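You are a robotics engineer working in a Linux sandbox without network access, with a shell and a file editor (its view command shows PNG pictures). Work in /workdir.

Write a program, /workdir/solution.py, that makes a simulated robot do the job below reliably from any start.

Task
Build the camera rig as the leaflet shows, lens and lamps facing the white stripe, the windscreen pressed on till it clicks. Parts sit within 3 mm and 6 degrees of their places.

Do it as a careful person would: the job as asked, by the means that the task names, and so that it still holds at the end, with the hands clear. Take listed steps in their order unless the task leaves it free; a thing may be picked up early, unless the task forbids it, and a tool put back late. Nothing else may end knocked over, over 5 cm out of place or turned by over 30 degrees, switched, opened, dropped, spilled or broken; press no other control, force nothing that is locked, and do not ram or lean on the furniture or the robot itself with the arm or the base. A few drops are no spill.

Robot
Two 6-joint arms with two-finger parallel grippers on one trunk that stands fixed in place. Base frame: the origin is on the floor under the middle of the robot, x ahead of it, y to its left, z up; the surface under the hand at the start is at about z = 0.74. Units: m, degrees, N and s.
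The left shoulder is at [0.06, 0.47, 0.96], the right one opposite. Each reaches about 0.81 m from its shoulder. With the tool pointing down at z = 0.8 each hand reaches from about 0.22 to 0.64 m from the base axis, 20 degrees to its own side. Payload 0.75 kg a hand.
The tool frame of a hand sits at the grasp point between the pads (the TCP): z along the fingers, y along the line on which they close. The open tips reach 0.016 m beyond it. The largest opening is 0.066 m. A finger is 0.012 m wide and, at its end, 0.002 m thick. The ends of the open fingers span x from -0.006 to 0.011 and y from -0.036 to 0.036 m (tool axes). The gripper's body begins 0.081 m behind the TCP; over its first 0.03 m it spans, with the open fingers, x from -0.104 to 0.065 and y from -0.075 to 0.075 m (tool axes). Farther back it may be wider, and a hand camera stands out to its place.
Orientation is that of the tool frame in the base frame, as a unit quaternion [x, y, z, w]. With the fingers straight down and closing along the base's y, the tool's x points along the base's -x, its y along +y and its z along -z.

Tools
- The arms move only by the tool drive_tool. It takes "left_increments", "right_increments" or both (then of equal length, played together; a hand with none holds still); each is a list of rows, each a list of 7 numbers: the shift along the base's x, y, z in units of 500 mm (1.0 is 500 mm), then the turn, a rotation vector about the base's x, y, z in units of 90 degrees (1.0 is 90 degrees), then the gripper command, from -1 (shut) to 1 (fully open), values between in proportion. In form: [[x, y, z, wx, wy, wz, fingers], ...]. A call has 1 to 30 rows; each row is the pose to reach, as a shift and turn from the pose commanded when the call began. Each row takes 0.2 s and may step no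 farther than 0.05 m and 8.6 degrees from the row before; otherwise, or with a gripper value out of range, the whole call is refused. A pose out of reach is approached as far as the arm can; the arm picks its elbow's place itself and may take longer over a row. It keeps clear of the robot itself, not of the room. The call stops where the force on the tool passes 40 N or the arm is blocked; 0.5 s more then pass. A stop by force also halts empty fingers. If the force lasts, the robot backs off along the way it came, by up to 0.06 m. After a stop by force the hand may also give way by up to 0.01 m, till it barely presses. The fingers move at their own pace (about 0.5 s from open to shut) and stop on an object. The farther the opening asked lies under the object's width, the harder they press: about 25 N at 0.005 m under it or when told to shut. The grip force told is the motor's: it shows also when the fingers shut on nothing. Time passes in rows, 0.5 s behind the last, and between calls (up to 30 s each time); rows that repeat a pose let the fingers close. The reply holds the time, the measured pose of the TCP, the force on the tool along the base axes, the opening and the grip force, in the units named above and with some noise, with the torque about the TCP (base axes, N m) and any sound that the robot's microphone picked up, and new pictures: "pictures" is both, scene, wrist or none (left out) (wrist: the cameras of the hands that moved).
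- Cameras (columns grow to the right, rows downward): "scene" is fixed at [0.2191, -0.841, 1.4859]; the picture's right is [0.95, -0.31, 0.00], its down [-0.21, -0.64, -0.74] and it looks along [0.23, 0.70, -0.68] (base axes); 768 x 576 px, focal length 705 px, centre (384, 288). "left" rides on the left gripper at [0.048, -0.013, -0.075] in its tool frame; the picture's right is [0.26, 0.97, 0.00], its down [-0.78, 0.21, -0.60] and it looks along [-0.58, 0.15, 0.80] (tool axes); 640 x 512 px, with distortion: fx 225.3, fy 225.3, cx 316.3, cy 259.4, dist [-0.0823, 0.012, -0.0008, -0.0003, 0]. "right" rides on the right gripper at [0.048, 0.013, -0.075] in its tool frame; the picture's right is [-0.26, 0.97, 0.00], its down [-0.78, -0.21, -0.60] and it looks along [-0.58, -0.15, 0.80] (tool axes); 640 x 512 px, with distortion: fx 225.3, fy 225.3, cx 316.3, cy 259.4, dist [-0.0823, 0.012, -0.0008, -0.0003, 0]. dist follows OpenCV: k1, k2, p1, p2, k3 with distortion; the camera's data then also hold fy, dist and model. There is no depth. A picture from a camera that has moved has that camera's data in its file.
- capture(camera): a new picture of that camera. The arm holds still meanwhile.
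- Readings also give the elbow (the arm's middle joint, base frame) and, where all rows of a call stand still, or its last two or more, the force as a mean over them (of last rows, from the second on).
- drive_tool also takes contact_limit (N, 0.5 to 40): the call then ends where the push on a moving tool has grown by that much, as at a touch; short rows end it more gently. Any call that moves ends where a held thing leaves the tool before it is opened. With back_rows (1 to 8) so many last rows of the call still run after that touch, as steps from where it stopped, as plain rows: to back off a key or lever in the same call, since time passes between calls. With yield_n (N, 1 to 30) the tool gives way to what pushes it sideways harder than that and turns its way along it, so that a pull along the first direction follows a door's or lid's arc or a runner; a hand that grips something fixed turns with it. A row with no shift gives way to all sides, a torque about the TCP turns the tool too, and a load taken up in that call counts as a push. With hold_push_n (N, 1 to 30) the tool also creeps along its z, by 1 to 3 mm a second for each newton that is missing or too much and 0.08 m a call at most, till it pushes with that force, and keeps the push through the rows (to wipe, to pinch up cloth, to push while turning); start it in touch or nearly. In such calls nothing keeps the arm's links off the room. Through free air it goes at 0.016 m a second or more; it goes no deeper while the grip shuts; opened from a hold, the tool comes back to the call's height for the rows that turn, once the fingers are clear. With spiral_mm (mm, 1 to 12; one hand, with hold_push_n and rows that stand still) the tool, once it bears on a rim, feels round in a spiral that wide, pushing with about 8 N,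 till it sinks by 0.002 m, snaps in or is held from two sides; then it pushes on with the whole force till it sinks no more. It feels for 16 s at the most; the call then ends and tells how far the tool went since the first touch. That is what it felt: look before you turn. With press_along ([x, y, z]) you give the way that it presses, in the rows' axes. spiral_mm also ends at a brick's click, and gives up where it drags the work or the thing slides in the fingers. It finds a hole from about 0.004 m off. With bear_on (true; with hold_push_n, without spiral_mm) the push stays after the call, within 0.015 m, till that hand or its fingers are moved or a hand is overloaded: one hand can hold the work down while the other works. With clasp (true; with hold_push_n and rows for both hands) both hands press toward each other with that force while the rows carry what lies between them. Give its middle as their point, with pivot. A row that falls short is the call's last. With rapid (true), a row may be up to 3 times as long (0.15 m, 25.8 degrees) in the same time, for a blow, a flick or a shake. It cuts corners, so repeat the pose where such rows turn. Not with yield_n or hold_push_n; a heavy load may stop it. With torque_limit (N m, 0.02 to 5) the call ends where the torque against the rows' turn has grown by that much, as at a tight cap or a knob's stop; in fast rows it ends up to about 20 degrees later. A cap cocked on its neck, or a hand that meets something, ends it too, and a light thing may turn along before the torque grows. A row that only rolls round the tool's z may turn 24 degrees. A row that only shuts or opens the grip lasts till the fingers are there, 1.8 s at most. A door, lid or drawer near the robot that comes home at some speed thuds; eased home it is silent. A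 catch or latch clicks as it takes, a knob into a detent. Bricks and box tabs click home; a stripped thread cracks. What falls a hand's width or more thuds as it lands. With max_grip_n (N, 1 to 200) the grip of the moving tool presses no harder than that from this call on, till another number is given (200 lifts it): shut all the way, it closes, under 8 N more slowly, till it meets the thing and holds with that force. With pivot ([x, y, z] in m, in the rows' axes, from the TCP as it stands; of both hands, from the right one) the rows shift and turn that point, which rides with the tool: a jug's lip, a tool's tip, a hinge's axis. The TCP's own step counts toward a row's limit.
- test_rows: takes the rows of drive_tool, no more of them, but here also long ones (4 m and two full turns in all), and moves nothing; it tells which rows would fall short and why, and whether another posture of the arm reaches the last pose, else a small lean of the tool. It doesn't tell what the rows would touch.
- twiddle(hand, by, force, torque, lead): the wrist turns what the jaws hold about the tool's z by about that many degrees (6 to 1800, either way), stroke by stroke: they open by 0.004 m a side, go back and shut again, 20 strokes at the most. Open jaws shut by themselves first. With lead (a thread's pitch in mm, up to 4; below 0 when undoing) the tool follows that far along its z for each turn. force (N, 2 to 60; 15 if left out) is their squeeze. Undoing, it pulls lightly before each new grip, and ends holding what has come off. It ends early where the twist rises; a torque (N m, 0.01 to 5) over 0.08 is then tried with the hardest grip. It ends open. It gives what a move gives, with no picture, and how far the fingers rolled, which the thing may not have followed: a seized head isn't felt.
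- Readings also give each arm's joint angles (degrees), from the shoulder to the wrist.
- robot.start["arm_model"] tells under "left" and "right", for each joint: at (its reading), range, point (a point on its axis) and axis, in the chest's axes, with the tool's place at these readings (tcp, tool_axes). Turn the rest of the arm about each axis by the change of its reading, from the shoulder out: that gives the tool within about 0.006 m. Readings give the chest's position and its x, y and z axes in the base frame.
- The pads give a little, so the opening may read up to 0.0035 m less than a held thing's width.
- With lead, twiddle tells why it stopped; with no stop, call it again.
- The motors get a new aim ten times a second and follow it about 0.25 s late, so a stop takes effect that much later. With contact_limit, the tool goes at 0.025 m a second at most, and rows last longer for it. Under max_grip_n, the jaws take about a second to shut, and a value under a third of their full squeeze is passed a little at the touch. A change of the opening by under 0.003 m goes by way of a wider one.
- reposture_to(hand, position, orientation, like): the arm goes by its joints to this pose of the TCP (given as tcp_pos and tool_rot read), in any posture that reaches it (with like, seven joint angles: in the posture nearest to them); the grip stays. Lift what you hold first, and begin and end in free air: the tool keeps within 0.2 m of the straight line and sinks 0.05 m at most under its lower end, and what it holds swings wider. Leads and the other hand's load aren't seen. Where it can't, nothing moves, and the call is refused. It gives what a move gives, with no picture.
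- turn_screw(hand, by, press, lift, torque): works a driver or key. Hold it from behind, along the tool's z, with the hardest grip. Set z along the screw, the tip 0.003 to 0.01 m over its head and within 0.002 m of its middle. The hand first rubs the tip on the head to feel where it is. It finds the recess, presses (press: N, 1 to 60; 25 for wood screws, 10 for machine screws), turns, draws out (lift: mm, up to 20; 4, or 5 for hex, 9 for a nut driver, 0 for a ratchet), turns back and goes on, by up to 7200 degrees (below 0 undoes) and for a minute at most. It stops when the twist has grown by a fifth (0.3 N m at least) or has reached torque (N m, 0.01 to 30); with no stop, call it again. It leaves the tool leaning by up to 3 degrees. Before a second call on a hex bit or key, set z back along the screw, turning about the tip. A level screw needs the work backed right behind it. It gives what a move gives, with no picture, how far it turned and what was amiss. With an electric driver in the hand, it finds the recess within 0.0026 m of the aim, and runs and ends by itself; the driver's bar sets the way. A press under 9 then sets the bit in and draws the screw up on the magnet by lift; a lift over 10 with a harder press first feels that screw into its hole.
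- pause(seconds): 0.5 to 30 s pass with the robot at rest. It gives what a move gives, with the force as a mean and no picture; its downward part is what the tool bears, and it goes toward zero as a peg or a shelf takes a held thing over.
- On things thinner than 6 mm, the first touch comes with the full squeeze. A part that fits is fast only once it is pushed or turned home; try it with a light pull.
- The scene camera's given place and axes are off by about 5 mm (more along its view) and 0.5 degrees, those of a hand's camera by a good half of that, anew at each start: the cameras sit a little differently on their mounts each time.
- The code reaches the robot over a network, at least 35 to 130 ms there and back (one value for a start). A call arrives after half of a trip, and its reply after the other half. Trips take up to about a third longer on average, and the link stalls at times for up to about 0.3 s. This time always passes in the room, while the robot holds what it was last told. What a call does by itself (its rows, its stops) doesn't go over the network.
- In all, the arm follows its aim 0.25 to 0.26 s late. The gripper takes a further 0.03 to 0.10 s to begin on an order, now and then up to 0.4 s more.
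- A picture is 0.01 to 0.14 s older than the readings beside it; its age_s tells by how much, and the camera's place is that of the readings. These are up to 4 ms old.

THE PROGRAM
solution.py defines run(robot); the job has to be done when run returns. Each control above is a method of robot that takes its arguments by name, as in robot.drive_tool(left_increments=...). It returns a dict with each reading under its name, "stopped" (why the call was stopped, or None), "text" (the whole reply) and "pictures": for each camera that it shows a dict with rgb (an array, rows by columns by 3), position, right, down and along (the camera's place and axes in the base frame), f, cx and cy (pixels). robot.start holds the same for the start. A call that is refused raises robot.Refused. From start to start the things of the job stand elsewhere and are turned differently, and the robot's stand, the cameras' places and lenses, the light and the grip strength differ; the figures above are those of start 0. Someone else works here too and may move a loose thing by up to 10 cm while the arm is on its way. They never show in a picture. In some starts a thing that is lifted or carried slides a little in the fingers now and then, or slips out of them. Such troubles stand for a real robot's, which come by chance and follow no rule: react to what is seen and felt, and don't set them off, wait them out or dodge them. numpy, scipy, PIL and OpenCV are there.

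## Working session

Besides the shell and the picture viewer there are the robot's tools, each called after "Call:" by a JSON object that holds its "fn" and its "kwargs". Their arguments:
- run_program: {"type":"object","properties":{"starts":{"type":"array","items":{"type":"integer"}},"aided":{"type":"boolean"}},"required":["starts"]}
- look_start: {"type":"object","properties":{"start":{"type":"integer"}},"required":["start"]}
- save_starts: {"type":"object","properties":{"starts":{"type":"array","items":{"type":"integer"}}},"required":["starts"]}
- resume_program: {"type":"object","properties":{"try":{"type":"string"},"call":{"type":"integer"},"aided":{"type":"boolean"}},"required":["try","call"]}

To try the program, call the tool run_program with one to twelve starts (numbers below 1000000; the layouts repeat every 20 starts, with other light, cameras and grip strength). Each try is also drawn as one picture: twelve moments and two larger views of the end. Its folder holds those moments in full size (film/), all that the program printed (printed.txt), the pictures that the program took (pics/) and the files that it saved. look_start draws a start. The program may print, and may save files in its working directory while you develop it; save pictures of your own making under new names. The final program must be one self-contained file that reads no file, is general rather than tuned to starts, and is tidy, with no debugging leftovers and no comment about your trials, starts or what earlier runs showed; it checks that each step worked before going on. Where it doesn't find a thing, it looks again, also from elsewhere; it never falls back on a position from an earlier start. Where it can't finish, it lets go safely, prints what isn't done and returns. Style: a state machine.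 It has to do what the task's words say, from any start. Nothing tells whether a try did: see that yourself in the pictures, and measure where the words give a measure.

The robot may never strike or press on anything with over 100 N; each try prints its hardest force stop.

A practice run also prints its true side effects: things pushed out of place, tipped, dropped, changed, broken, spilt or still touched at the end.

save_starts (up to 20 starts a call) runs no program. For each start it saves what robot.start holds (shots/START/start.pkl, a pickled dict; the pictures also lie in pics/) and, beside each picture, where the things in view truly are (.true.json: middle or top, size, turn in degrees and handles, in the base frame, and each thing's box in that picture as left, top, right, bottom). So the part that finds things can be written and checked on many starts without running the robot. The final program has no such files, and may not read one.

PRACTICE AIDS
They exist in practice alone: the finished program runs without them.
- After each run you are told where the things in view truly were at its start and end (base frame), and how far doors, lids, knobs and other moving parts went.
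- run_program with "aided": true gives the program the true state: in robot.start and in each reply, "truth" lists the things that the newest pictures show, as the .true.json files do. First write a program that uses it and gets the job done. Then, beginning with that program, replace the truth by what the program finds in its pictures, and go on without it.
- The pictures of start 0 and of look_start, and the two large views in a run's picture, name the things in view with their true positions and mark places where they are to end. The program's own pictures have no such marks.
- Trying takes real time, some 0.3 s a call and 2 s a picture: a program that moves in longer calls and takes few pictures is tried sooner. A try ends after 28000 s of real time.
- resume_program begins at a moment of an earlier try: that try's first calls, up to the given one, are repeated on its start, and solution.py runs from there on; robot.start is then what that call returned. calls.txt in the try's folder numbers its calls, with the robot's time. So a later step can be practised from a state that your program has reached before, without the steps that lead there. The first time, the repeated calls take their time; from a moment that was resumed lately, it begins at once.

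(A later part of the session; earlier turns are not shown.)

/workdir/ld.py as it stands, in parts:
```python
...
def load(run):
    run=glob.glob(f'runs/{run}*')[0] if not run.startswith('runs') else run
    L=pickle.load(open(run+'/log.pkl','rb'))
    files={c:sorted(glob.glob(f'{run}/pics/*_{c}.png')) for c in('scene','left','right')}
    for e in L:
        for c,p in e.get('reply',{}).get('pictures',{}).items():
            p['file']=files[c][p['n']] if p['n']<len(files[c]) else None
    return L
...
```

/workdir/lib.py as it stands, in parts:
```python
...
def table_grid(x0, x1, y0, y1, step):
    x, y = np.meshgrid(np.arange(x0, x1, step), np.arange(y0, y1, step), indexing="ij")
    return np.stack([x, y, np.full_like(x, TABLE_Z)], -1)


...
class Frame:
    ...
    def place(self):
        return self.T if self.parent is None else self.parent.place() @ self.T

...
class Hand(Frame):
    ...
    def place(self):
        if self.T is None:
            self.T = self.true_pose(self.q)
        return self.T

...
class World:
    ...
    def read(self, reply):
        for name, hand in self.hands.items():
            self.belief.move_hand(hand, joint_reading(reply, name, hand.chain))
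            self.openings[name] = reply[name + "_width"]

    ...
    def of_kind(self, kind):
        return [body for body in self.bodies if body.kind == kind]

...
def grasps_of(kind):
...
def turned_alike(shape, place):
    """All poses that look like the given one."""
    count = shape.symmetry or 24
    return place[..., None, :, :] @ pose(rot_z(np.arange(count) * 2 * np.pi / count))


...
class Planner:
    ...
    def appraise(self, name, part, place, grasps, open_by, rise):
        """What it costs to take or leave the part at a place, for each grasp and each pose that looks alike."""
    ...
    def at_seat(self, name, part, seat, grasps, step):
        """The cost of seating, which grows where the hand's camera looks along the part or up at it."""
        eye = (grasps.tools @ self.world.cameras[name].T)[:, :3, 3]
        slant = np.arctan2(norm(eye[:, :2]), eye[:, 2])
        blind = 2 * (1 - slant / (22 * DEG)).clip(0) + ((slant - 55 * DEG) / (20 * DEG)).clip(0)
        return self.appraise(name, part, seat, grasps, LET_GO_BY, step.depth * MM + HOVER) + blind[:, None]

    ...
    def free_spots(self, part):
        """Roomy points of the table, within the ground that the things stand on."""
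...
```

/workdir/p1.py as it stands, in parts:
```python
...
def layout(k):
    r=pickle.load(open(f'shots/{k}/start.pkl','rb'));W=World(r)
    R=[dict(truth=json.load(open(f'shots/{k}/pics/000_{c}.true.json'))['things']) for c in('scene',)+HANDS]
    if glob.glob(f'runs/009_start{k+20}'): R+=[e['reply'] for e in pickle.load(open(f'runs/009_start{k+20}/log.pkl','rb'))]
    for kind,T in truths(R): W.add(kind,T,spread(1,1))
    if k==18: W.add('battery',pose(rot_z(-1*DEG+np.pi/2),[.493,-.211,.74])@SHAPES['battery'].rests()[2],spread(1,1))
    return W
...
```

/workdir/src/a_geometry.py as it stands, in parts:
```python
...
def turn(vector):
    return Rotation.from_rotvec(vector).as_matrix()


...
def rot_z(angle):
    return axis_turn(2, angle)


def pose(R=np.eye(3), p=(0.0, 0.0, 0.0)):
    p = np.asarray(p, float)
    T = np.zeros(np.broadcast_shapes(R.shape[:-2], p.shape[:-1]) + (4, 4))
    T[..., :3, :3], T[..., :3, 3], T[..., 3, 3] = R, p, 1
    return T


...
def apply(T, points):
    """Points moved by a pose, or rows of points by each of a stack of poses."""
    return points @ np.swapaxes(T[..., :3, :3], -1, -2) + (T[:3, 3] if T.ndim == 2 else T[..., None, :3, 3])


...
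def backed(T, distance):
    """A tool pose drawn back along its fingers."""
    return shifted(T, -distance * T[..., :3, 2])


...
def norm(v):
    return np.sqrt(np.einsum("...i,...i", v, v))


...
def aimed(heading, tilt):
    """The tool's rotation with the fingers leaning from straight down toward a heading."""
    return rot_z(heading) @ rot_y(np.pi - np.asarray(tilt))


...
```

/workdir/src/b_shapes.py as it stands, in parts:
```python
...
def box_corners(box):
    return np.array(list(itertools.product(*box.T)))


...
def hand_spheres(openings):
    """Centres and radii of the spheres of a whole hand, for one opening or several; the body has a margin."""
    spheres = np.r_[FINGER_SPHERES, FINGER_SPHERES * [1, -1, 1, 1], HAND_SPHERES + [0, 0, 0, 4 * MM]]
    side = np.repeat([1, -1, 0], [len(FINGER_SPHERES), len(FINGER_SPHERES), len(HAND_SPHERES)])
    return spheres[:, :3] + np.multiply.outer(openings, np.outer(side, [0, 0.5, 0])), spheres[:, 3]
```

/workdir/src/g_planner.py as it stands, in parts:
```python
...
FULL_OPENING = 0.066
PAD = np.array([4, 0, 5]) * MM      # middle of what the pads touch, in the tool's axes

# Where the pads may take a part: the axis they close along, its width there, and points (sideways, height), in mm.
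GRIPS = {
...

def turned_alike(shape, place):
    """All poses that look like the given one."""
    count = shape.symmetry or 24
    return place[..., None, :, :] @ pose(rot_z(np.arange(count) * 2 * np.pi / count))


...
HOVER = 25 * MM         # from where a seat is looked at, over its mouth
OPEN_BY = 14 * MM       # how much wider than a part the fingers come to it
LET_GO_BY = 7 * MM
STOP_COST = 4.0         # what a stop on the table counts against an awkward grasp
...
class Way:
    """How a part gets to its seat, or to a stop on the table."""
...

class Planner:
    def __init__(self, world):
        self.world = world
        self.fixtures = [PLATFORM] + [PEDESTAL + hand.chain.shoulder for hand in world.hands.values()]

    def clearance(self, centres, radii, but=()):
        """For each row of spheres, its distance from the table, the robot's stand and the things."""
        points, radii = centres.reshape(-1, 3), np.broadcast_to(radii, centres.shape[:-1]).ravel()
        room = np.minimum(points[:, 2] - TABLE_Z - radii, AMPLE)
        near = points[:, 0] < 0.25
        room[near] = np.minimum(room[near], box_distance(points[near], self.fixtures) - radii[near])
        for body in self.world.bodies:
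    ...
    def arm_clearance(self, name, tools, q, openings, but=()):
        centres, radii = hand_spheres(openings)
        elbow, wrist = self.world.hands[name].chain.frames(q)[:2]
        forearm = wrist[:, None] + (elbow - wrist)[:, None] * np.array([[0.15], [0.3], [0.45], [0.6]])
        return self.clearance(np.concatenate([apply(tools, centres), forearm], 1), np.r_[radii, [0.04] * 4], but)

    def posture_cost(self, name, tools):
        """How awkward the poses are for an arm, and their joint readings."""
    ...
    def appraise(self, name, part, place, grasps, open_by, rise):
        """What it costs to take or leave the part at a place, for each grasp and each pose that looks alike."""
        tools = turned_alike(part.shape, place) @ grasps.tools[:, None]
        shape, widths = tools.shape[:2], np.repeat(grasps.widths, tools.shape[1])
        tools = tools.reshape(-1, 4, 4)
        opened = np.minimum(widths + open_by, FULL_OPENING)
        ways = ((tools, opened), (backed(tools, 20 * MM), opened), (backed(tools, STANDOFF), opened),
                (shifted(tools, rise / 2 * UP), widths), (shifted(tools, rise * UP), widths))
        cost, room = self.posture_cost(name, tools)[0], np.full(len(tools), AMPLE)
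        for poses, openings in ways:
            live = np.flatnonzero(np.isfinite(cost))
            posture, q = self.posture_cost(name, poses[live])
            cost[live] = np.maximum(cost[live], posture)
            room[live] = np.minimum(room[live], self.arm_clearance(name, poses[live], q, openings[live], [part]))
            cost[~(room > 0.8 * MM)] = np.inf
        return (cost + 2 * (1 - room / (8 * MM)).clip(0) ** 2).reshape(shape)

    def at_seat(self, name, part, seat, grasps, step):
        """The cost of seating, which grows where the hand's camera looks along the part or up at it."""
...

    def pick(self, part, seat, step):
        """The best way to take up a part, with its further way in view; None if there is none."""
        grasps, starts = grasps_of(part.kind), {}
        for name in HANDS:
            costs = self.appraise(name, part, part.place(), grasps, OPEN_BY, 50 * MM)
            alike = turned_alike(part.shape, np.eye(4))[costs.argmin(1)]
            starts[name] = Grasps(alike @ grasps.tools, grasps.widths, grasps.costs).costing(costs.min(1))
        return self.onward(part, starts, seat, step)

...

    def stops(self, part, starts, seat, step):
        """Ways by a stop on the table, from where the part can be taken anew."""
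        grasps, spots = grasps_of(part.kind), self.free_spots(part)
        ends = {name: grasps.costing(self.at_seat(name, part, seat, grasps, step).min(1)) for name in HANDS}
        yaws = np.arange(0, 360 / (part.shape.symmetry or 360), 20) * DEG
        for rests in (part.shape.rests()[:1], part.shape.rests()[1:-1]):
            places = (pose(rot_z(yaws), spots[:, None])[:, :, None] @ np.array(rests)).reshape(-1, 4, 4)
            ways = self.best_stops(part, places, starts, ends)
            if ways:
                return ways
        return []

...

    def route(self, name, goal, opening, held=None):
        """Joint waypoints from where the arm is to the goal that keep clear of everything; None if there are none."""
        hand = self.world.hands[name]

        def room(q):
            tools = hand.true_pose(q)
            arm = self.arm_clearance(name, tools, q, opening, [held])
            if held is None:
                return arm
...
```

```bash
cd /workdir && cat p1.py tv.py t1.py t9.py build.py devlog.py ld.py mont.py exp4.py exp_common.py
```

```text
from tv import *
import sys
def layout(k):
    r=pickle.load(open(f'shots/{k}/start.pkl','rb'));W=World(r)
    R=[dict(truth=json.load(open(f'shots/{k}/pics/000_{c}.true.json'))['things']) for c in('scene',)+HANDS]
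    if glob.glob(f'runs/009_start{k+20}'): R+=[e['reply'] for e in pickle.load(open(f'runs/009_start{k+20}/log.pkl','rb'))]
    for kind,T in truths(R): W.add(kind,T,spread(1,1))
    if k==18: W.add('battery',pose(rot_z(-1*DEG+np.pi/2),[.493,-.211,.74])@SHAPES['battery'].rests()[2],spread(1,1))
    return W
if __name__=='__main__':
  for k in map(int,sys.argv[1:]):
    W=layout(k);P=Planner(W);placed={'base':W.of_kind('base')[0]};out=[];t=time.process_time()
    for st in STEPS:
        if st.host not in placed: continue
        parts=[b for b in W.of_kind(st.kind) if b not in placed.values()]
        if not parts: out.append('-');continue
        seat=placed[st.host].place()@pose(p=np.array(st.foot)*MM);txt=st.kind[:3]+':'
        for n in range(3):
            ways=[(P.pick(p,seat,st),p) for p in parts];ways=[w for w in ways if w[0]]
            if not ways: txt+='NONE';parts[0].T=seat;placed[st.name]=parts[0];break
            w,p=min(ways,key=lambda w:w[0].cost);lean=np.arccos(-(w.target@w.tool)[2,2])/DEG
            txt+='%s%.0f/%.1f'%(w.hand[0].upper(),lean,w.cost)
            p.T=w.target;parts=[p]
            if w.seats: p.T=seat;placed[st.name]=p;break
            txt+='>'
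        out.append(txt)
    print(k,'%.0fs'%(time.process_time()-t),*out,flush=True)
# test helpers on logged runs
import os,time,json,pickle,glob
os.system('python /workdir/build.py')
from lib import *
import lib
from ld import load,rgb
from mont import mont
NAMES={'rig base':'base','camera riser':'riser','video camera':'camera','blue battery':'battery','memory drive':'drive','microphone holder':'holder','pencil microphone':'microphone','shutter remote':'remote','lamp pole':'pole','panel lamp':'lamp','amber filter':'filter','green windscreen':'windscreen'}
def replies(run):
    L=load(run);out=[]
    for e in L:
        r=e.get('reply')
        if r is None: continue
        for c,p in r['pictures'].items(): p['rgb']=rgb(p) if p['file'] else None
        out.append(r)
    return out
def tpose(t):
    k=NAMES[t['name']];R=rot_z(t['yaw']*DEG);p=np.array([*t['centre'][:2],t['foot_top_z'][0]])
    if k=='camera': p+=R@[0,.015,0]
    return k,pose(R,p)
def truths(R):
    T={}
    for r in R:
        for t in r.get('truth',[]):
            if t['name'] in NAMES and not any(n==t['name'] and norm(np.subtract(c,t['centre']))<.01 for n,c in T): T[(t['name'],tuple(t['centre']))]=t
    B=[tpose(t) for t in T.values() if t['tilt']<5]
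    for k,P in list(B):
        if k=='pole':
            n='left rack' if P[1,3]>0.02 else 'right rack';B.append((n,P@pose(p=-np.array(RACK_STOCK[n][0][1])*MM)))
    return B
def draw(W,v,box=None,z=2,mask=True,bodies=None):
    im=(255*(v.rgb[...,::-1]/220.).clip(0,1)**.6).astype(np.uint8)
    if mask: im[v.blind>0]=im[v.blind>0]*[1,.8,.6]+[0,0,60]
    im=cv2.resize(im,None,fx=z,fy=z,interpolation=cv2.INTER_CUBIC)
    for b in bodies or W.bodies:
        o=W.outline(v,b.shape,b.place(),[b])
        if o is None: continue
        for u in (v.project(o.points)+.5)*z-.5: cv2.circle(im,(int(round(u[0])),int(round(u[1]))),1 if z>2 else 0,(0,0,255) if z>2 else (0,255,0),-1)
    return im if box is None else im[box[1]*z:box[3]*z,box[0]*z:box[2]*z]
U=np.repeat([1e3,1/DEG],3)
from tv import *
import sys
def setup(s,verbose=True):
    R=replies(f'009_start{s}');W=World(R[0]);V=[]
    for k,T in truths(R): W.add(k,T,spread(.5,.5,.1,.05,.05,.5))
    m0={h:W.cameras[h].T.copy() for h in HANDS}
    for i,r in enumerate(R):
        W.read(r)
        for c in ('scene',)+HANDS:
            if c not in r['pictures']: continue
            t=time.process_time();v=W.view(c,r['pictures'][c],True);T0=v.camera.place();sh=W.observe(v);v.name=c
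            if verbose: print(i,c,'%.2fs'%(time.process_time()-t),(gap(v.camera.place(),T0)*U).round(1),(gap(W.cameras[c].T,m0[c])*U).round(1) if c in HANDS else '',' '.join(f'{b.kind[:3]}{int(x*100)}' for b,x in sh.items()))
            v.camera=Frame(v.camera.place());V.append(v)
    return W,V
if __name__=='__main__':
    W,V=setup(sys.argv[1])
    mont([draw(W,V[i],z=1) for i in (3,4,5,6,8,9)],3,'v/a.png')
from tv import *
import sys
def survey(s,use=None):
    R=replies(f'009_start{s}');W=World(R[0]);V=[];t=time.process_time()
    for i,r in enumerate(R):
        W.read(r)
        for c in HANDS+('scene',):
            if c not in r['pictures']: continue
            v=W.view(c,r['pictures'][c],i<3);v.name=c
            if c in HANDS: v.camera=W.belief.snapshot(v.camera)
            if not W.bodies and c in HANDS:
                find_base(W,v)
                if W.bodies: first=(i,c)
            V.append(v);W.observe(v)
    t1=time.process_time();miss=take_stock(W,V);return W,V,R,miss,first,t1-t,time.process_time()-t1
if __name__=='__main__':
  for s in sys.argv[1:]:
    W,V,R,miss,first,t0,t1=survey(s);B=truths(R);out=[];E=[]
    Tb=[T for k,T in B if k=='base'][0];G=Tb@inv(W.of_kind('base')[0].place())
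    for b in W.bodies:
        m=[gap(G@b.place(),T)*U for k,T in B if k==b.kind and norm((G@b.place())[:2,3]-T[:2,3])<.02]
        if not m: out.append(b.kind+str(b.place()[:3,3].round(2)));continue
        g=m[0];p=360/(b.shape.symmetry or 360000);g[5]=(g[5]+p/2)%p-p/2;E.append(np.abs(g))
        if abs(g[5])>4: out.append(f'{b.kind} yaw {g[5]:.0f}')
    print(s,first,'%.0f+%.0fs'%(t0,t1),'missing',miss,'base off',(gap(W.of_kind('base')[0].place(),Tb)*U).round(1)[[0,1,5]],'max err',np.max(E,0).round(1),*out,flush=True)
"""build.py [dev] : concatenates src/*.py into lib.py (importable) and solution.py"""
import glob,sys
def source(): return ''.join(open(f).read() for f in sorted(glob.glob('/workdir/src/[a-z]_*.py')))
if __name__=='__main__':
    s=source(); open('/workdir/lib.py','w').write(s)
    if len(sys.argv)>1:
        if sys.argv[1]=='dev': s+='\n\n'+open('/workdir/devhooks.py').read()+'\n'+'\n'.join(sys.argv[2:])+'\n'
        open('/workdir/solution.py','w').write(s)
class Logged:
    def __init__(self, robot):
        import time
        self._r = robot; self.Refused = robot.Refused; self.start = robot.start; self.log = []; self.count = {}; self._t = time.time()
        self._add('start', {}, robot.start)
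    def _add(self, name, kw, r):
        import time
        d = dict(r); d['pictures'] = {}
        for c, p in (r.get('pictures') or {}).items():
            d['pictures'][c] = {k: v for k, v in p.items() if k != 'rgb'}
            d['pictures'][c]['n'] = self.count[c] = self.count.get(c, -1) + 1
            p['n'] = self.count[c]
        self.log.append(dict(call=name, kw=kw, reply=d, t=time.time() - self._t))
    def note(self, **kw):
        self.log.append(dict(call='note', **kw))
    def save(self):
        import pickle
        pickle.dump(self.log, open('log.pkl', 'wb'))
    def __getattr__(self, name):
        def f(**kw):
            r = getattr(self._r, name)(**kw); self._add(name, kw, r); return r
        return f
import pickle,glob,cv2,numpy as np
np.set_printoptions(precision=3,suppress=True,linewidth=170)
def load(run):
    run=glob.glob(f'runs/{run}*')[0] if not run.startswith('runs') else run
    L=pickle.load(open(run+'/log.pkl','rb'))
    files={c:sorted(glob.glob(f'{run}/pics/*_{c}.png')) for c in('scene','left','right')}
    for e in L:
        for c,p in e.get('reply',{}).get('pictures',{}).items():
            p['file']=files[c][p['n']] if p['n']<len(files[c]) else None
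    return L
def rgb(p): return cv2.imread(p['file'])[...,::-1].copy()
import sys,cv2,numpy as np
def mont(ims,cols,out=None,scale=1):
    ims=[cv2.imread(i) if isinstance(i,str) else i for i in ims]
    if scale!=1: ims=[cv2.resize(i,None,fx=scale,fy=scale,interpolation=cv2.INTER_AREA if scale<1 else cv2.INTER_CUBIC) for i in ims]
    h=max(i.shape[0] for i in ims); w=max(i.shape[1] for i in ims)
    rows=(len(ims)+cols-1)//cols
    M=np.zeros((h*rows,w*cols,3),np.uint8)
    for k,i in enumerate(ims):
        if i.ndim==2: i=cv2.cvtColor(i,cv2.COLOR_GRAY2BGR)
        M[k//cols*h:k//cols*h+i.shape[0],k%cols*w:k%cols*w+i.shape[1]]=i
    if out: cv2.imwrite(out,M)
    return M
if __name__=='__main__':
    mont(sys.argv[4:],int(sys.argv[2]),sys.argv[1],float(sys.argv[3]))
def run(robot):
    robot = Logged(robot)
    try: go(robot)
    finally: robot.save()
def go(robot):
    arms = {h: A(robot, h) for h in ('left', 'right')}
    for a in arms.values(): a.R = tool(0, 0)
    for k, (x,y,z,az,t) in enumerate([(.30,.50,1.05,0,10),(.48,.30,.95,25,-30),(.37,.18,.94,-20,-17),(.41,.26,.96,-22,17),(.56,.20,.95,-7,33)]):
        goal = {h: (np.array([x, -SG[h]*y, z]), tool(-SG[h]*az, t)) for h in arms}
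        n = int(max(max(np.linalg.norm(goal[h][0]-a.p)/.045, Rot.from_matrix(goal[h][1]@a.R.T).magnitude()/.14) for h, a in arms.items()))+1
        kw = {}
        for h, a in arms.items():
            d = np.r_[(goal[h][0]-a.p)/.5, Rot.from_matrix(goal[h][1]@a.R.T).as_rotvec()/(np.pi/2)]
            kw[h+'_increments'] = [[*map(float, d*min(i, n)/n), 1] for i in range(1, n+2)]
            a.p, a.R = goal[h]
        robot.drive_tool(**kw, pictures='both' if k == 0 else 'wrist')
class A:
    def __init__(s, robot, h):
        s.r = robot; s.h = h; s.last = robot.start
        s.q = s.meas(); s.g = 1
        s.p, s.R = fk(h, s.q)
    def meas(s): return np.radians(np.delete(s.last[s.h+'_joint angles'], 2))
    def play(s, qs, **kw):
        rows = []
        for q in qs:
            p, R = fk(s.h, q)
            rows.append([*((p-s.p)/.5), *(Rot.from_matrix(R@s.R.T).as_rotvec()/(np.pi/2)), s.g])
        s.last = s.r.drive_tool(**{s.h+'_increments': [[float(x) for x in r] for r in rows]}, **kw)
        s.q = np.array(qs[-1]); s.p, s.R = p, R
        s.r.note(h=s.h, qcmd=s.q)
        return s.last
    def goq(s, q, **kw):
        n = 1
        while True:
            qs = [s.q+(q-s.q)*k/n for k in range(n+1)]
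            P = [fk(s.h, x) for x in qs]
            if all(np.linalg.norm(a[0]-b[0]) < .04 and Rot.from_matrix(a[1]@b[1].T).magnitude() < .14 for a, b in zip(P, P[1:])): break
            n += 1
        qs = qs[1:]+[q]*2
        while len(qs) > 18:
            s.play(qs[:15]); qs = qs[15:]
        return s.play(qs, **kw)
def tool(az, tilt, flip=False):
    R = Rz(np.radians(az))@Ry(np.radians(180-tilt))
    return R@Rz(np.pi) if flip else R
def okq(q): return q is not None and (q > LO+.05).all() and (q < HI-.05).all() and q[4] > .2 and q[2] > .4
```

View /workdir/start0/pics/000_scene.png

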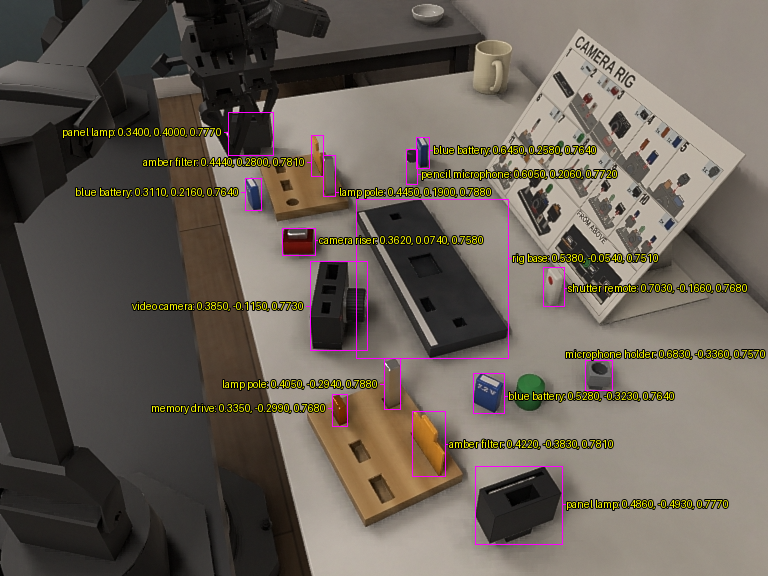

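```bash
cd /workdir && export OMP_NUM_THREADS=1 OPENBLAS_NUM_THREADS=1 && cat > p2.py <<'EOF'
from p1 import *
W=layout(0);P=Planner(W)
for b in W.bodies: print(b.kind,b.place()[:3,3].round(3),round(np.arctan2(b.place()[1,0],b.place()[0,0])/DEG))
for kind in GRIPS:
    g=grasps_of(kind);lean=np.arccos(-g.tools[:,2,2].clip(-1,1))/DEG
    print(kind,len(g.costs),sorted(set(lean.round().astype(int).tolist())))
    for b in W.of_kind(kind):
        for h in HANDS:
            c=P.appraise(h,b,b.place(),g,OPEN_BY,.05); print('   ',h,np.isfinite(c).sum(),c.size,c.min().round(2))
EOF
python p2.py; ls runs; ls v | head -50
```

```text
base [ 0.538 -0.054  0.74 ] -88
riser [0.362 0.074 0.74 ] 164
camera [ 0.371 -0.11   0.74 ] 69
battery [0.311 0.216 0.74 ] -81
drive [ 0.335 -0.299  0.746] -80
holder [ 0.683 -0.336  0.74 ] -114
microphone [0.605 0.206 0.74 ] -59
remote [ 0.703 -0.166  0.74 ] 91
pole [0.445 0.19  0.746] -90
lamp [0.34 0.4  0.74] 164
filter [0.444 0.28  0.746] -90
battery [0.645 0.258 0.74 ] 87
pole [ 0.405 -0.294  0.746] -80
lamp [ 0.486 -0.493  0.74 ] -176
filter [ 0.422 -0.383  0.746] -80
battery [ 0.528 -0.323  0.74 ] -51
windscreen [ 0.584 -0.334  0.74 ] 177
left rack [0.405 0.24  0.74 ] -90
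right rack [ 0.374 -0.35   0.74 ] -80
riser 432 [0, 10, 20, 30, 40, 50, 60, 70, 80, 90, 100, 110, 120, 130, 140, 150, 160, 170, 180]
    left 168 864 nan
    right 42 864 0.5
remote 432 [0, 10, 20, 30, 40, 50, 60, 70, 80, 90, 100, 110, 120, 130, 140, 150, 160, 170, 180]
    left 0 864 inf
    right 18 864 2.1
camera 50 [0, 10, 20, 30, 40, 50, 60, 70, 80, 90, 100, 110, 120, 130, 140, 150]
    left 6 50 1.2
    right 17 50 0.0
drive 432 [0, 10, 20, 30, 40, 50, 60, 70, 80, 90, 100, 110, 120, 130, 140, 150, 160, 170, 180]
    left 0 864 inf
    right 180 864 0.0
battery 432 [0, 10, 20, 30, 40, 50, 60, 70, 80, 90, 100, 110, 120, 130, 140, 150, 160, 170, 180]
    left 188 864 0.01
    right 0 864 inf
    left 34 864 0.48
    right 0 864 inf
    left 0 864 inf
    right 174 864 nan
holder 216 [0, 10, 20, 30, 40, 50, 60, 70, 80, 90, 100, 110, 120, 130, 140, 150, 160, 170, 180]
    left 0 864 inf
    right 76 864 0.91
microphone 216 [0, 10, 20, 30, 40, 50, 60, 70, 80, 90, 100, 110, 120, 130, 140, 150, 160, 170, 180]
    left 518 5184 0.26
    right 0 5184 inf
windscreen 216 [0, 10, 20, 30, 40, 50, 60, 70, 80, 90, 100, 110, 120, 130, 140, 150, 160, 170, 180]
    left 0 5184 inf
    right 532 5184 0.06
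pole 216 [0, 10, 20, 30, 40, 50, 60, 70, 80, 90, 100, 110, 120, 130, 140, 150, 160, 170, 180]
    left 216 864 0.01
    right 0 864 inf
    left 0 864 inf
    right 218 864 0.0
lamp 216 [0, 10, 20, 30, 40, 50, 60, 70, 80, 90, 100, 110, 120, 130, 140, 150, 160, 170, 180]
    left 24 216 0.0
    right 0 216 inf
    left 0 216 inf
    right 24 216 0.0
filter 298 [0, 10, 20, 30, 40, 50, 60, 70, 80, 90, 100, 110, 120, 130, 140, 150, 160, 170, 180]
    left 206 596 0.01
    right 0 596 inf
    left 0 596 inf
    right 140 596 0.0
002_start1
003_start0
004_start14
005_start14
006_start14
007_start14
007_start27
008_start14
009_start20
009_start21
009_start23
009_start25
009_start27
009_start29
009_start31
009_start33
009_start36
009_start38
a.png
b.png
```

```bash
cd /workdir && export OMP_NUM_THREADS=1 OPENBLAS_NUM_THREADS=1 && python - <<'EOF'
s=open('src/g_planner.py').read()
s=s.replace("""            live = np.flatnonzero(np.isfinite(cost))
            posture, q = self.posture_cost(name, poses[live])
            cost[live] = np.maximum(cost[live], posture)
            room[live] = np.minimum(room[live], self.arm_clearance(name, poses[live], q, openings[live], [part]))
            cost[~(room > 0.8 * MM)] = np.inf
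""","""            live = np.flatnonzero(np.isfinite(cost))
            posture, q = self.posture_cost(name, poses[live])
            cost[live] = np.maximum(cost[live], posture)
            live, q = live[np.isfinite(posture)], q[np.isfinite(posture)]
            if len(live):
                room[live] = np.minimum(room[live], self.arm_clearance(name, poses[live], q, openings[live], [part]))
            cost[room < 0.8 * MM] = np.inf
""")
open('src/g_planner.py','w').write(s)
EOF
(python p1.py 0 1 2 3 4 5 6 7 8 9 > /tmp/a.txt 2>&1 &) ; python p1.py 10 11 12 13 14 15 16 17 18 19 > /tmp/b.txt 2>&1; sleep 5; cat /tmp/a.txt /tmp/b.txt
```

```text
0 16s ris:R30/2.6 rem:R50/7.6>R10/0.2 cam:R20/3.2 dri:R40/3.1 bat:R20/1.6 hol:R30/2.9 mic:L40/2.2 win:R30/0.8 pol:L20/0.7 pol:R10/0.1 lam:L20/2.0 lam:R10/0.1 bat:L40/4.3 bat:L20/7.1>R10/2.3 fil:L30/2.2 fil:R10/0.9
1 14s ris:L40/4.4 rem:R10/5.6>L30/1.5 cam:L10/8.5>R30/3.0 dri:R20/1.7 bat:L30/2.9 hol:L40/3.5 mic:L40/1.3 win:R30/1.0 pol:R10/0.2 pol:L10/0.3 lam:R20/0.5 lam:L10/0.7 bat:R10/2.4 bat:L10/3.4 fil:R20/2.0 fil:L20/2.6
2 11s ris:NONE rem:R10/0.1 cam:R20/2.1 dri:R40/2.9 bat:R20/1.7 hol:R30/2.4 mic:L40/2.0 - pol:L20/0.6 pol:R10/0.1 lam:L20/0.5 lam:R30/5.3>R10/0.2 bat:L20/4.0 bat:R10/4.3 fil:L20/1.6 fil:R10/0.9
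3 11s ris:R10/1.1 rem:R10/0.2 cam:R0/1.4 dri:R20/1.6 bat:R0/1.0 hol:R10/1.1 mic:L30/0.7 win:R10/0.1 pol:L10/0.2 pol:R10/0.1 lam:L10/0.9 lam:R10/0.1 bat:L10/2.6 bat:L0/6.1>R0/2.1 fil:L10/1.1 fil:R10/1.1
4 7s ris:R20/1.8 rem:R10/0.1 cam:R0/1.4 dri:R20/1.4 bat:R0/1.0 hol:R20/2.0 mic:L30/0.8 - pol:L10/0.1 pol:R10/0.1 lam:R40/4.1 lam:NONE bat:L10/2.3 bat:R0/2.3 fil:L10/0.9 fil:R10/0.9
5 14s ris:L0/1.2 rem:R0/4.3>L10/0.2 cam:L0/1.5 dri:R20/1.6 bat:L0/0.9 hol:L10/1.3 mic:L10/0.1 win:R30/0.9 pol:R10/0.1 pol:L10/0.2 lam:L0/4.3>R10/0.1 lam:R20/5.4>L10/0.2 bat:R0/2.0 bat:L0/2.0 fil:R10/1.3 fil:L0/1.5
6 13s ris:L20/2.8 rem:NONE cam:R30/3.5 dri:R50/4.0 bat:R30/2.6 hol:R40/3.3 mic:L30/0.8 - pol:L10/0.1 pol:R10/0.2 lam:L0/0.6 lam:R10/0.6 bat:L10/2.3 bat:L0/6.7>R10/2.7 fil:L10/0.9 fil:R10/1.1
7 7s ris:L10/1.4 rem:R10/0.4 cam:L10/1.5 dri:L10/1.0 bat:L20/1.7 hol:R40/3.1 mic:L10/0.2 win:R30/1.6 pol:L10/0.1 pol:R10/0.2 lam:NONE lam:NONE bat:L0/2.1 bat:R10/2.5 fil:L10/1.0 fil:R10/1.0
8 8s ris:L0/0.8 rem:NONE cam:L0/1.5 dri:L20/2.0 bat:L0/1.0 hol:R10/5.0>L0/0.8 mic:L10/0.1 - pol:L10/0.2 pol:R30/1.2 lam:L10/0.1 lam:NONE bat:L0/2.2 bat:L30/4.3 fil:L10/1.0 fil:R40/2.6
9 11s ris:L20/2.4 rem:R0/0.4 cam:L20/1.9 dri:R40/3.0 bat:R20/1.8 hol:R30/3.4 mic:L20/0.6 win:R30/1.1 pol:L10/0.1 pol:R10/0.1 lam:L10/0.1 lam:R10/0.3 bat:L0/2.1 bat:L10/6.5>R10/2.3 fil:L10/0.9 fil:R10/0.9
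10 15s ris:L10/1.5 rem:R30/2.1 cam:L10/1.6 dri:R10/5.0>L10/0.9 bat:L20/1.7 hol:R0/5.6>L20/1.5 mic:L20/0.3 - pol:L10/0.1 pol:R30/1.2 lam:R20/6.1>L10/0.2 lam:NONE bat:L0/2.0 bat:R40/4.7 fil:L10/0.9 fil:R30/2.4
11 13s ris:R10/1.5 rem:R10/0.2 cam:R10/1.5 dri:R20/1.5 bat:R10/1.0 hol:R10/1.2 mic:R10/0.1 win:R10/0.7 pol:L10/0.1 pol:R10/0.1 lam:R0/4.2>L10/0.1 lam:L10/4.9>R10/0.2 bat:L10/2.3 bat:L0/6.2>R0/2.1 fil:L10/0.9 fil:R10/0.9
12 9s ris:R30/4.0 rem:R10/0.5 cam:L30/3.1 dri:R50/5.6 bat:R30/2.3 hol:L40/3.4 mic:L40/1.4 - pol:L10/0.3 pol:R10/0.3 lam:L10/0.9 lam:R10/1.3 bat:L10/3.4 bat:L20/8.0>R10/3.5 fil:L10/1.5 fil:R10/1.5
13 16s ris:L20/1.9 rem:R0/4.4>L20/0.4 cam:L10/1.7 dri:R20/1.9 bat:L10/1.1 hol:L20/2.5 mic:L30/1.0 win:R30/1.2 pol:R10/0.2 pol:L10/0.1 lam:L0/4.3>R10/0.2 lam:R30/5.5>L10/0.2 bat:R0/2.7 bat:L0/2.0 fil:R10/1.5 fil:L10/1.3
14 9s ris:L10/1.6 rem:R0/0.5 cam:L0/1.8 dri:L20/1.5 bat:R20/1.8 hol:L10/1.2 mic:L10/0.3 - pol:L10/0.2 pol:R10/0.1 lam:L10/0.1 lam:R10/0.2 bat:L0/2.0 bat:L0/6.3>R10/2.3 fil:L10/1.0 fil:R10/0.9
15 9s ris:L0/1.0 rem:R10/0.6 cam:L0/1.4 dri:L10/1.7 bat:L0/1.0 hol:L10/1.2 mic:L10/0.2 - pol:L10/0.2 pol:R10/0.2 lam:L10/0.1 lam:R10/0.2 bat:L0/2.3 bat:R10/2.5 fil:L10/0.9 fil:R10/1.1
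16 10s ris:R20/2.8 rem:R10/0.2 cam:R20/2.1 dri:R40/3.1 bat:R20/1.6 hol:R30/2.4 mic:R20/0.7 win:R30/0.9 pol:L20/0.7 pol:R10/0.1 lam:L20/1.2 lam:R10/0.1 bat:L30/4.2 bat:R10/3.1 fil:L20/2.4 fil:R10/0.9
17 12s ris:L30/3.6 rem:R10/0.2 cam:R10/1.5 dri:R20/1.6 bat:R10/1.0 hol:R10/1.3 mic:R10/0.2 - pol:L10/0.2 pol:R10/0.1 lam:R10/4.3>L10/0.1 lam:R20/1.0 bat:L10/2.5 bat:L0/6.2>R0/2.1 fil:L10/1.0 fil:R10/0.9
18 12s ris:L20/2.4 rem:R10/0.3 cam:R10/1.9 dri:R30/2.7 bat:L30/2.7 hol:L20/2.0 mic:L30/0.8 win:R40/2.9 pol:L10/0.1 pol:R10/0.1 lam:L10/0.4 lam:R10/0.1 bat:L0/2.0 bat:R10/10.1>R60/3.6 fil:L10/0.9 fil:R10/0.9
19 11s ris:R10/8.9>R30/3.5 rem:R40/2.6 cam:L30/2.8 dri:R50/4.0 bat:R30/2.2 hol:R30/4.1 mic:L30/0.9 - pol:L10/0.2 pol:R10/0.2 lam:L20/0.8 lam:R0/1.5 bat:L10/2.6 bat:R10/2.6 fil:L10/1.0 fil:R10/1.0
```

```bash
cd /workdir && export OMP_NUM_THREADS=1 OPENBLAS_NUM_THREADS=1 && cat > p2.py <<'EOF'
from p1 import *
for k,kind in ((2,'riser'),(4,'lamp'),(6,'remote'),(7,'lamp'),(8,'remote'),(8,'lamp'),(10,'lamp')):
    W=layout(k);P=Planner(W);g=grasps_of(kind)
    for b in W.of_kind(kind):
        near=sorted((round(norm(o.place()[:2,3]-b.place()[:2,3]),3),o.kind) for o in W.bodies if o is not b)[:2]
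        print(k,b.kind,b.place()[:3,3].round(3),round(np.arctan2(b.place()[1,0],b.place()[0,0])/DEG),near)
        for h in HANDS:
            tools=turned_alike(b.shape,b.place())@g.tools[:,None]
            pc=P.posture_cost(h,tools.reshape(-1,4,4))[0]
            c=P.appraise(h,b,b.place(),g,OPEN_BY,.05); print('   ',h,np.isfinite(pc).sum(),np.isfinite(c).sum(),c.size,c.min().round(2))
EOF
python p2.py; python - <<'EOF'
import pickle
r=pickle.load(open('/workdir/shots/0/start.pkl','rb'))
print(r['arm_model']['left']['range'], r['arm_model']['right']['range'])
EOF
```

```text
2 riser [0.584 0.226 0.74 ] -116 [(np.float64(0.075), 'lamp'), (np.float64(0.112), 'microphone')]
    left 98 36 864 1.02
    right 0 0 864 inf
4 lamp [0.584 0.004 0.74 ] -87 [(np.float64(0.149), 'base'), (np.float64(0.15), 'holder')]
    left 0 0 216 inf
    right 0 0 216 inf
4 lamp [ 0.703 -0.267  0.74 ] 152 [(np.float64(0.17), 'holder'), (np.float64(0.207), 'remote')]
    left 0 0 216 inf
    right 21 17 216 1.93
6 remote [ 0.702 -0.293  0.74 ] -142 [(np.float64(0.226), 'battery'), (np.float64(0.235), 'lamp')]
    left 0 0 864 inf
    right 0 0 864 inf
7 lamp [0.622 0.208 0.74 ] 75 [(np.float64(0.093), 'microphone'), (np.float64(0.124), 'battery')]
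    left 0 0 216 inf
    right 0 0 216 inf
7 lamp [0.599 0.043 0.74 ] -161 [(np.float64(0.129), 'base'), (np.float64(0.167), 'lamp')]
    left 0 0 216 inf
    right 0 0 216 inf
8 remote [ 0.709 -0.198  0.74 ] 154 [(np.float64(0.228), 'lamp'), (np.float64(0.306), 'holder')]
    left 0 0 864 inf
    right 0 0 864 inf
8 lamp [0.583 0.413 0.74 ] 26 [(np.float64(0.095), 'microphone'), (np.float64(0.209), 'pole')]
    left 60 48 216 0.04
    right 0 0 216 inf
8 lamp [ 0.585 -0.007  0.74 ] -178 [(np.float64(0.195), 'base'), (np.float64(0.228), 'remote')]
    left 0 0 216 inf
    right 4 3 216 2.47
10 lamp [0.659 0.213 0.74 ] -98 [(np.float64(0.177), 'battery'), (np.float64(0.179), 'base')]
    left 0 0 216 inf
    right 0 0 216 inf
10 lamp [ 0.587 -0.145  0.74 ] 99 [(np.float64(0.109), 'pole'), (np.float64(0.144), 'remote')]
    left 0 0 216 inf
    right 25 18 216 1.45
[[-175.0, 175.0], [-104.0, 70.0], [0.0, 0.0], [2.0, 178.0], [-175.0, 175.0], [-105.0, 126.0], [-175.0, 175.0]] [[-175.0, 175.0], [-104.0, 70.0], [0.0, 0.0], [2.0, 178.0], [-175.0, 175.0], [-105.0, 126.0], [-175.0, 175.0]]
```

```bash
cd /workdir && export OMP_NUM_THREADS=1 OPENBLAS_NUM_THREADS=1 && cat > p2.py <<'EOF'
from p1 import *
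W=layout(2);P=Planner(W);b=W.of_kind('riser')[0];base=W.of_kind('base')[0]
print(base.place()[:3,3],np.arctan2(base.place()[1,0],base.place()[0,0])/DEG)
st=STEPS[0];seat=base.place()@pose(p=np.array(st.foot)*MM);g=grasps_of('riser')
for h in HANDS:
    tools=turned_alike(b.shape,seat)@g.tools[:,None]
    pc=P.posture_cost(h,tools.reshape(-1,4,4))[0]
    c=P.at_seat(h,b,seat,g,st);print(h,np.isfinite(pc).sum(),np.isfinite(c).sum(),c.min())
print(len(P.free_spots(b)))
print([(o.kind,o.place()[:2,3].round(2)) for o in W.bodies])
EOF
python p2.py; python -c "import mujoco" ; python - <<'EOF'
import pickle
L=pickle.load(open('/workdir/runs/009_start20/log.pkl','rb'))
r=L[1]['reply'];print(r['text'][:1500]);print(r['truth'][:2]); print({k:v for k,v in r['pictures']['left'].items()})
EOF
```

```text
[ 0.528 -0.049  0.74 ] -88.0
left 0 0 inf
right 144 44 1.4958775012200314
8
[('base', array([ 0.53, -0.05])), ('riser', array([0.58, 0.23])), ('camera', array([ 0.34, -0.09])), ('battery', array([0.37, 0.01])), ('drive', array([ 0.34, -0.24])), ('holder', array([ 0.57, -0.4 ])), ('microphone', array([0.66, 0.15])), ('remote', array([ 0.58, -0.34])), ('pole', array([0.41, 0.14])), ('lamp', array([0.52, 0.19])), ('filter', array([0.4 , 0.23])), ('battery', array([0.35, 0.34])), ('pole', array([ 0.41, -0.27])), ('lamp', array([ 0.7 , -0.42])), ('filter', array([ 0.39, -0.36])), ('battery', array([ 0.66, -0.3 ])), ('left rack', array([0.36, 0.18])), ('right rack', array([ 0.36, -0.31]))]
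clock: 2.7
left_tcp_pos: [0.2983, 0.5004, 1.0532]
left_tool_rot: [0.004, 0.997, -0.002, 0.08]
left_ft_force: [3.1, 0.9, 1.9]
left_wrist_torque: [0.03, 0.09, 0.01]
left_width: 0.0661
left_finger_force: 0.1
left_joint angles: [-8.6, -28.6, 0.0, 118.8, 1.6, 80.8, -9.1]
left_elbow: [-0.0273, 0.457, 1.253]
right_tcp_pos: [0.2992, -0.5002, 1.0527]
right_tool_rot: [-0.003, 0.997, 0.003, 0.078]
right_ft_force: [2.0, 0.1, 1.5]
right_wrist_torque: [-0.07, 0.09, 0.03]
right_width: 0.0663
right_finger_force: 0.1
right_joint angles: [-8.6, -28.3, 0.0, 118.8, 1.7, 80.7, -9.1]
right_elbow: [-0.0301, -0.4577, 1.2494]
left joints allow a turn about the tool's z of: [160.0, -180.0]
right joints allow a turn about the tool's z of: [180.0, -160.0]
chest position: [-0.0001, -0.0002, 0.9601]
chest axes: [[1.0, 0.0, 0.0], [0.0, 1.0, 0.0], [0.0, 0.0, 1.0]]
[{'name': 'rig base', 'centre': [0.538, -0.055, 0.751], 'size': [0.34, 0.12, 0.022], 'yaw': -88.0, 'tilt': 0, 'foot_top_z': [0.74, 0.762]}, {'name': 'camera riser', 'centre': [0.362, 0.074, 0.758], 'size': [0.05, 0.038, 0.036], 'yaw': 164.0, 'tilt': 0, 'foot_top_z': [0.74, 0.776]}]
{'position': array([0.2389, 0.489 , 1.1196]), 'right': array([-0.2464,  0.9682, -0.0438]), 'down': array([0.6726, 0.2034, 0.7115]), 'along': array([ 0.6978,  0.1459, -0.7013]), 'f': 225.3, 'cx': 316.3, 'cy': 259.4, 'fy': 225.3, 'dist': array([-0.0823,  0.012 , -0.0008, -0.0003,  0.    ]), 'model': 'radial', 'age_s': 0.031, 'n': 1}
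```

```bash
cd /workdir && export OMP_NUM_THREADS=1 OPENBLAS_NUM_THREADS=1 && python - <<'EOF'
s=open('src/g_planner.py').read()
a=s.index('# Where the pads may take');b=s.index('def turned_alike')
s=s[:a]+'''# Where the pads may take a part: the axis they close along, its width there, and points (x, y, z, cost), in mm.
GRIPS = {
    "riser": (("y", 38, [(0, 0, 19, 0)]), ("x", 50, [(0, 0, 19, 0)])),
    "remote": (("x", 28, [(0, 0, 40, 0), (0, 0, 28, 0.5)]), ("y", 14, [(0, 0, 24, 2.5)])),
    "camera": (("y", 42, [(x, 0, z, abs(x) / 30) for x, z in ((17, 60), (24, 55), (32, 50))]
                + [(x, 0, z, abs(x) / 30) for x, z in ((-17, 60), (-24, 55), (-32, 50))]),
               ("x", 47, [(0, -38, 35, 4)])),
    "drive": (("y", 10, [(0, 0, 34, 0)]), ("x", 22, [(0, 0, 34, 0)])),
    "battery": (("y", 15, [(0, 0, 41, 0)]), ("x", 33, [(0, 0, 41, 0)])),
    "holder": (("y", 28, [(0, 0, 25, 0)]),),
    "microphone": (("y", 20, [(0, 0, 42, 0)]),),
    "windscreen": (("y", 36, [(0, 0, 19, 0)]),),
    "pole": (("y", 16, [(0, 0, 58, 0)]),),
    "lamp": (("y", 36, [(0, 0, 55, 0), (-22, 0, 55, 1.5), (22, 0, 55, 1.5)]), ("x", 31.4, [(0, 0, 8, 3)])),
    "filter": (("x", 29.5, [(0, 0, 64, 0)]), ("y", 6, [(0, 0, 65, 0)]))}


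@dataclass
class Grasps:
    """Poses of the tool in a part's frame, with the part's width there and a cost."""
    tools: np.ndarray
    widths: np.ndarray
    costs: np.ndarray

    def __getitem__(self, index):
        return Grasps(self.tools[index], self.widths[index], self.costs[index])

    def costing(self, more):
        """Those that stay possible with more costs, the cheapest first."""
        costs = self.costs + more
        return Grasps(self.tools, self.widths, costs)[np.argsort(costs)[:np.isfinite(costs).sum()]]

    def clear_of(self, shape):
        """Those where nothing but the pads meets the part."""
        centres, radii = hand_spheres(self.widths + 4 * MM)
        room = np.min([(box_distance(apply(backed(self.tools, back), centres), shape.boxes) - radii).min(1)
                       for back in (0, 8 * MM, 20 * MM)], 0)
        return self[(room > 1.5 * MM) & (self.widths < FULL_OPENING - 8 * MM)]

    def skewed(self, axis, angle):
        """The grasps turned off the part's faces to either side; they are good for a short way only."""
        pads = pose(p=apply(self.tools, PAD[None])[:, 0])
        tools = np.concatenate([pads @ pose(turn(axis * side)) @ inv(pads) @ self.tools for side in (angle, -angle)])
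        widths = self.widths / np.cos(angle) + 25 * MM * np.tan(angle)
        return Grasps(tools, np.tile(widths, 2), np.tile(self.costs, 2) + angle / (10 * DEG))


def box_distance(points, boxes):
    return np.min([norm((np.abs(points - box.mean(0)) - (box[1] - box[0]) / 2).clip(0)) for box in boxes], 0)


@functools.lru_cache(None)
def grasps_of(kind):
    rows = []
    for axis, width, points in GRIPS[kind]:
        for (*point, cost), lean, flip, short in itertools.product(points, range(-180, 180, 10), (0, 180), (0, 3, 6)):
            R = rot_z(np.pi / 2 * (axis == "x")) @ aimed(0, lean * DEG) @ rot_z(flip * DEG)
            rows.append((pose(R, np.array(point) * MM - R @ (PAD + short * MM * UP)), width * MM, cost + 0.1 * short))
    return Grasps(*map(np.array, zip(*rows))).clear_of(SHAPES[kind])


'''+s[b:]
a=s.index('    def pick(');b=s.index('    def stops(')
s=s[:a]+'''    def takeable(self, part, grasps):
        """For each hand, those of the grasps that it can take the part in."""
        starts = {}
        for name in HANDS:
            costs = self.appraise(name, part, part.place(), grasps, OPEN_BY, LIFT)
            alike = turned_alike(part.shape, np.eye(4))[costs.argmin(1)]
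            starts[name] = Grasps(alike @ grasps.tools, grasps.widths, grasps.costs).costing(costs.min(1))
        return starts

    def pick(self, part, seat, step):
        """The best way to take up a part, with its further way in view; None if there is none."""
        grasps = grasps_of(part.kind)
        way = self.onward(part, self.takeable(part, grasps), seat, step)
        for angle in (8 * DEG, 16 * DEG, 25 * DEG):
            if way is None:
                skewed = grasps.skewed(part.place()[2, :3], angle).clear_of(part.shape)
                way = self.stop(part, self.takeable(part, skewed), seat, step)
        return way

    def onward(self, part, starts, seat, step):
        """The best way for a part in one of the given grasps: to its seat, or else to a stop on the table."""
        ways = []
        for name, grasps in starts.items():
            if len(grasps.costs):
                costs = self.at_seat(name, part, seat, grasps, step) + grasps.costs[:, None]
                g, k = np.unravel_index(costs.argmin(), costs.shape)
                ways.append(Way(costs[g, k], name, grasps.tools[g], grasps.widths[g],
                                turned_alike(part.shape, seat)[k], True))
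        least = min((grasps.costs[0] for grasps in starts.values() if len(grasps.costs)), default=np.inf)
        if min((way.cost for way in ways), default=np.inf) > least + STOP_COST + 2:
            ways.append(self.stop(part, starts, seat, step))
        return cheapest(ways)

    def free_spots(self, part):
        """Points of the table with room for the part, within the ground that things have stood on, and a cost."""
        corners = [apply(body.place(), box_corners(np.array(body.shape.bounds)))[:, :2]
                   for body in self.world.bodies if body.kind != "leaflet" and body.parent is None]
        hull = ConvexHull(np.concatenate([self.ground, *corners]))
        self.ground = hull.points[hull.vertices]
        spots = table_grid(0.27, 0.66, -0.42, 0.43, 0.02).reshape(-1, 3)
        spots = spots[(spots[:, :2] @ hull.equations[:, :2].T + hull.equations[:, 2]).max(1) < -0.015]
        room = np.min([box_distance(apply(inv(body.place()), spots + 15 * MM * UP), [np.array(body.shape.bounds)])
                       for body in self.world.bodies if body is not part], 0)
        room -= norm(np.diff(part.shape.bounds, axis=0)[0, :2]) / 2
        return spots[room > 6 * MM], 2 * (1 - room[room > 6 * MM] / (30 * MM)).clip(0)

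'''+s[b:]
a=s.index('    def stops(');b=s.index('    def route(')
s=s[:a]+'''    def stop(self, part, starts, seat, step):
        """The best way by a stop on the table, from where the part can be taken anew; None if there is none."""
        starts = {name: grasps[:60] for name, grasps in starts.items() if len(grasps.costs)}
        grasps, (spots, crowding) = grasps_of(part.kind), self.free_spots(part)
        ends = {name: grasps.costing(self.at_seat(name, part, seat, grasps, step).min(1))[:60] for name in HANDS}
        ends = {name: grasps for name, grasps in ends.items() if len(grasps.costs)}
        if not (starts and ends and len(spots)):
            return None
        yaws = np.arange(0, 360 / (part.shape.symmetry or 360), 20) * DEG
        for rests in (part.shape.rests()[:1], part.shape.rests()[1:-1]):
            places = (pose(rot_z(yaws), spots[:, None])[:, :, None] @ np.array(rests)).reshape(-1, 4, 4)
            costs = np.repeat(crowding, len(places) // len(spots))
            some = self.world.rng.permutation(len(places))[:4000 // (part.shape.symmetry or 24)]
            way = self.best_stop(part, places[some], costs[some], starts, ends)
            if way:
                return way
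        return None

    def best_stop(self, part, places, crowding, starts, ends):
        def rough(name, grasps):
            _, distinct = np.unique(grasps.tools[:, :3, :3].reshape(-1, 9).round(2), axis=0, return_index=True)
            grasps = grasps[np.sort(distinct)[:12]]
            tools = turned_alike(part.shape, places)[:, None] @ grasps.tools[:, None]
            return (self.posture_cost(name, tools)[0].min(2) + grasps.costs).min(1)

        guess = crowding + sum(np.min([rough(*item) for item in side.items()], 0) for side in (starts, ends))
        ways = []
        for i in np.argsort(guess)[:min(np.isfinite(guess).sum(), 60)]:
            later = min((self.appraise(name, part, places[i], grasps, OPEN_BY, LIFT) + grasps.costs[:, None]).min()
                        for name, grasps in ends.items())
            for name, grasps in starts.items() if np.isfinite(later) else ():
                costs = self.appraise(name, part, places[i], grasps, LET_GO_BY, HOVER) + grasps.costs[:, None]
                g, k = np.unravel_index(costs.argmin(), costs.shape)
                ways.append(Way(costs[g, k] + later + crowding[i] + STOP_COST, name, grasps.tools[g],
                                grasps.widths[g], turned_alike(part.shape, places[i])[k], False))
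            if sum(np.isfinite(way.cost) for way in ways) >= 8:
                break
        return cheapest(ways)

'''+s[b:]
s=s.replace('''class Planner:
    def __init__(self, world):
        self.world = world
''','''def cheapest(ways):
    return min((way for way in ways if way and np.isfinite(way.cost)), key=lambda way: way.cost, default=None)


class Planner:
    def __init__(self, world):
        self.world, self.ground = world, np.zeros((0, 2))
''')
s=s.replace('''OPEN_BY = 14 * MM''','''LIFT = 45 * MM
OPEN_BY = 14 * MM''')
open('src/g_planner.py','w').write(s)
EOF
(python p1.py 0 1 2 3 4 5 6 7 8 9 > /tmp/a.txt 2>&1 &) ; python p1.py 10 11 12 13 14 15 16 17 18 19 > /tmp/b.txt 2>&1; sleep 15; cat /tmp/a.txt /tmp/b.txt | awk '{o=$1" "$2; for(i=3;i<=NF;i++) if ($i ~ />|NONE|Error/) o=o" "$i; print o}'
```

```text
0 17s rem:R50/8.3>R10/0.2 bat:L20/7.0>R10/2.3
1 15s rem:R10/5.9>L30/1.5 cam:R0/8.5>R30/3.0
2 14s ris:L10/8.3>R20/2.3 lam:R30/5.3>R10/0.2
3 11s bat:L0/6.1>R0/2.1
4 8s lam:L50/9.7>R10/0.1
5 11s rem:R0/4.5>L10/0.2 lam:L0/4.3>R10/0.1 lam:R20/5.4>L10/0.2
6 11s bat:L0/6.6>R10/2.6
7 10s lam:L20/7.3>L10/0.1 lam:NONE
8 20s rem:R50/11.2>L10/0.7 hol:R10/5.0>L0/0.8 lam:R30/9.8>L20/0.5
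9 12s bat:L10/6.4>R10/2.3
10 21s dri:R10/5.0>L10/0.8 hol:R0/5.5>L20/1.5 lam:R20/6.0>L10/0.2 lam:L30/10.9>R30/1.0
11 13s bat:L0/6.1>R0/2.1
12 11s bat:L10/7.9>R10/3.4
13 17s rem:R0/4.5>L20/0.4 lam:L0/4.2>R10/0.1 lam:R30/5.5>L10/0.2
14 6s bat:L0/6.3>R10/2.3
15 6s
16 8s
17 13s lam:R10/4.3>L10/0.1 bat:L0/6.1>R0/2.0
18 14s bat:R70/10.6>R0/2.1
19 12s ris:R0/9.1>R30/3.4
```

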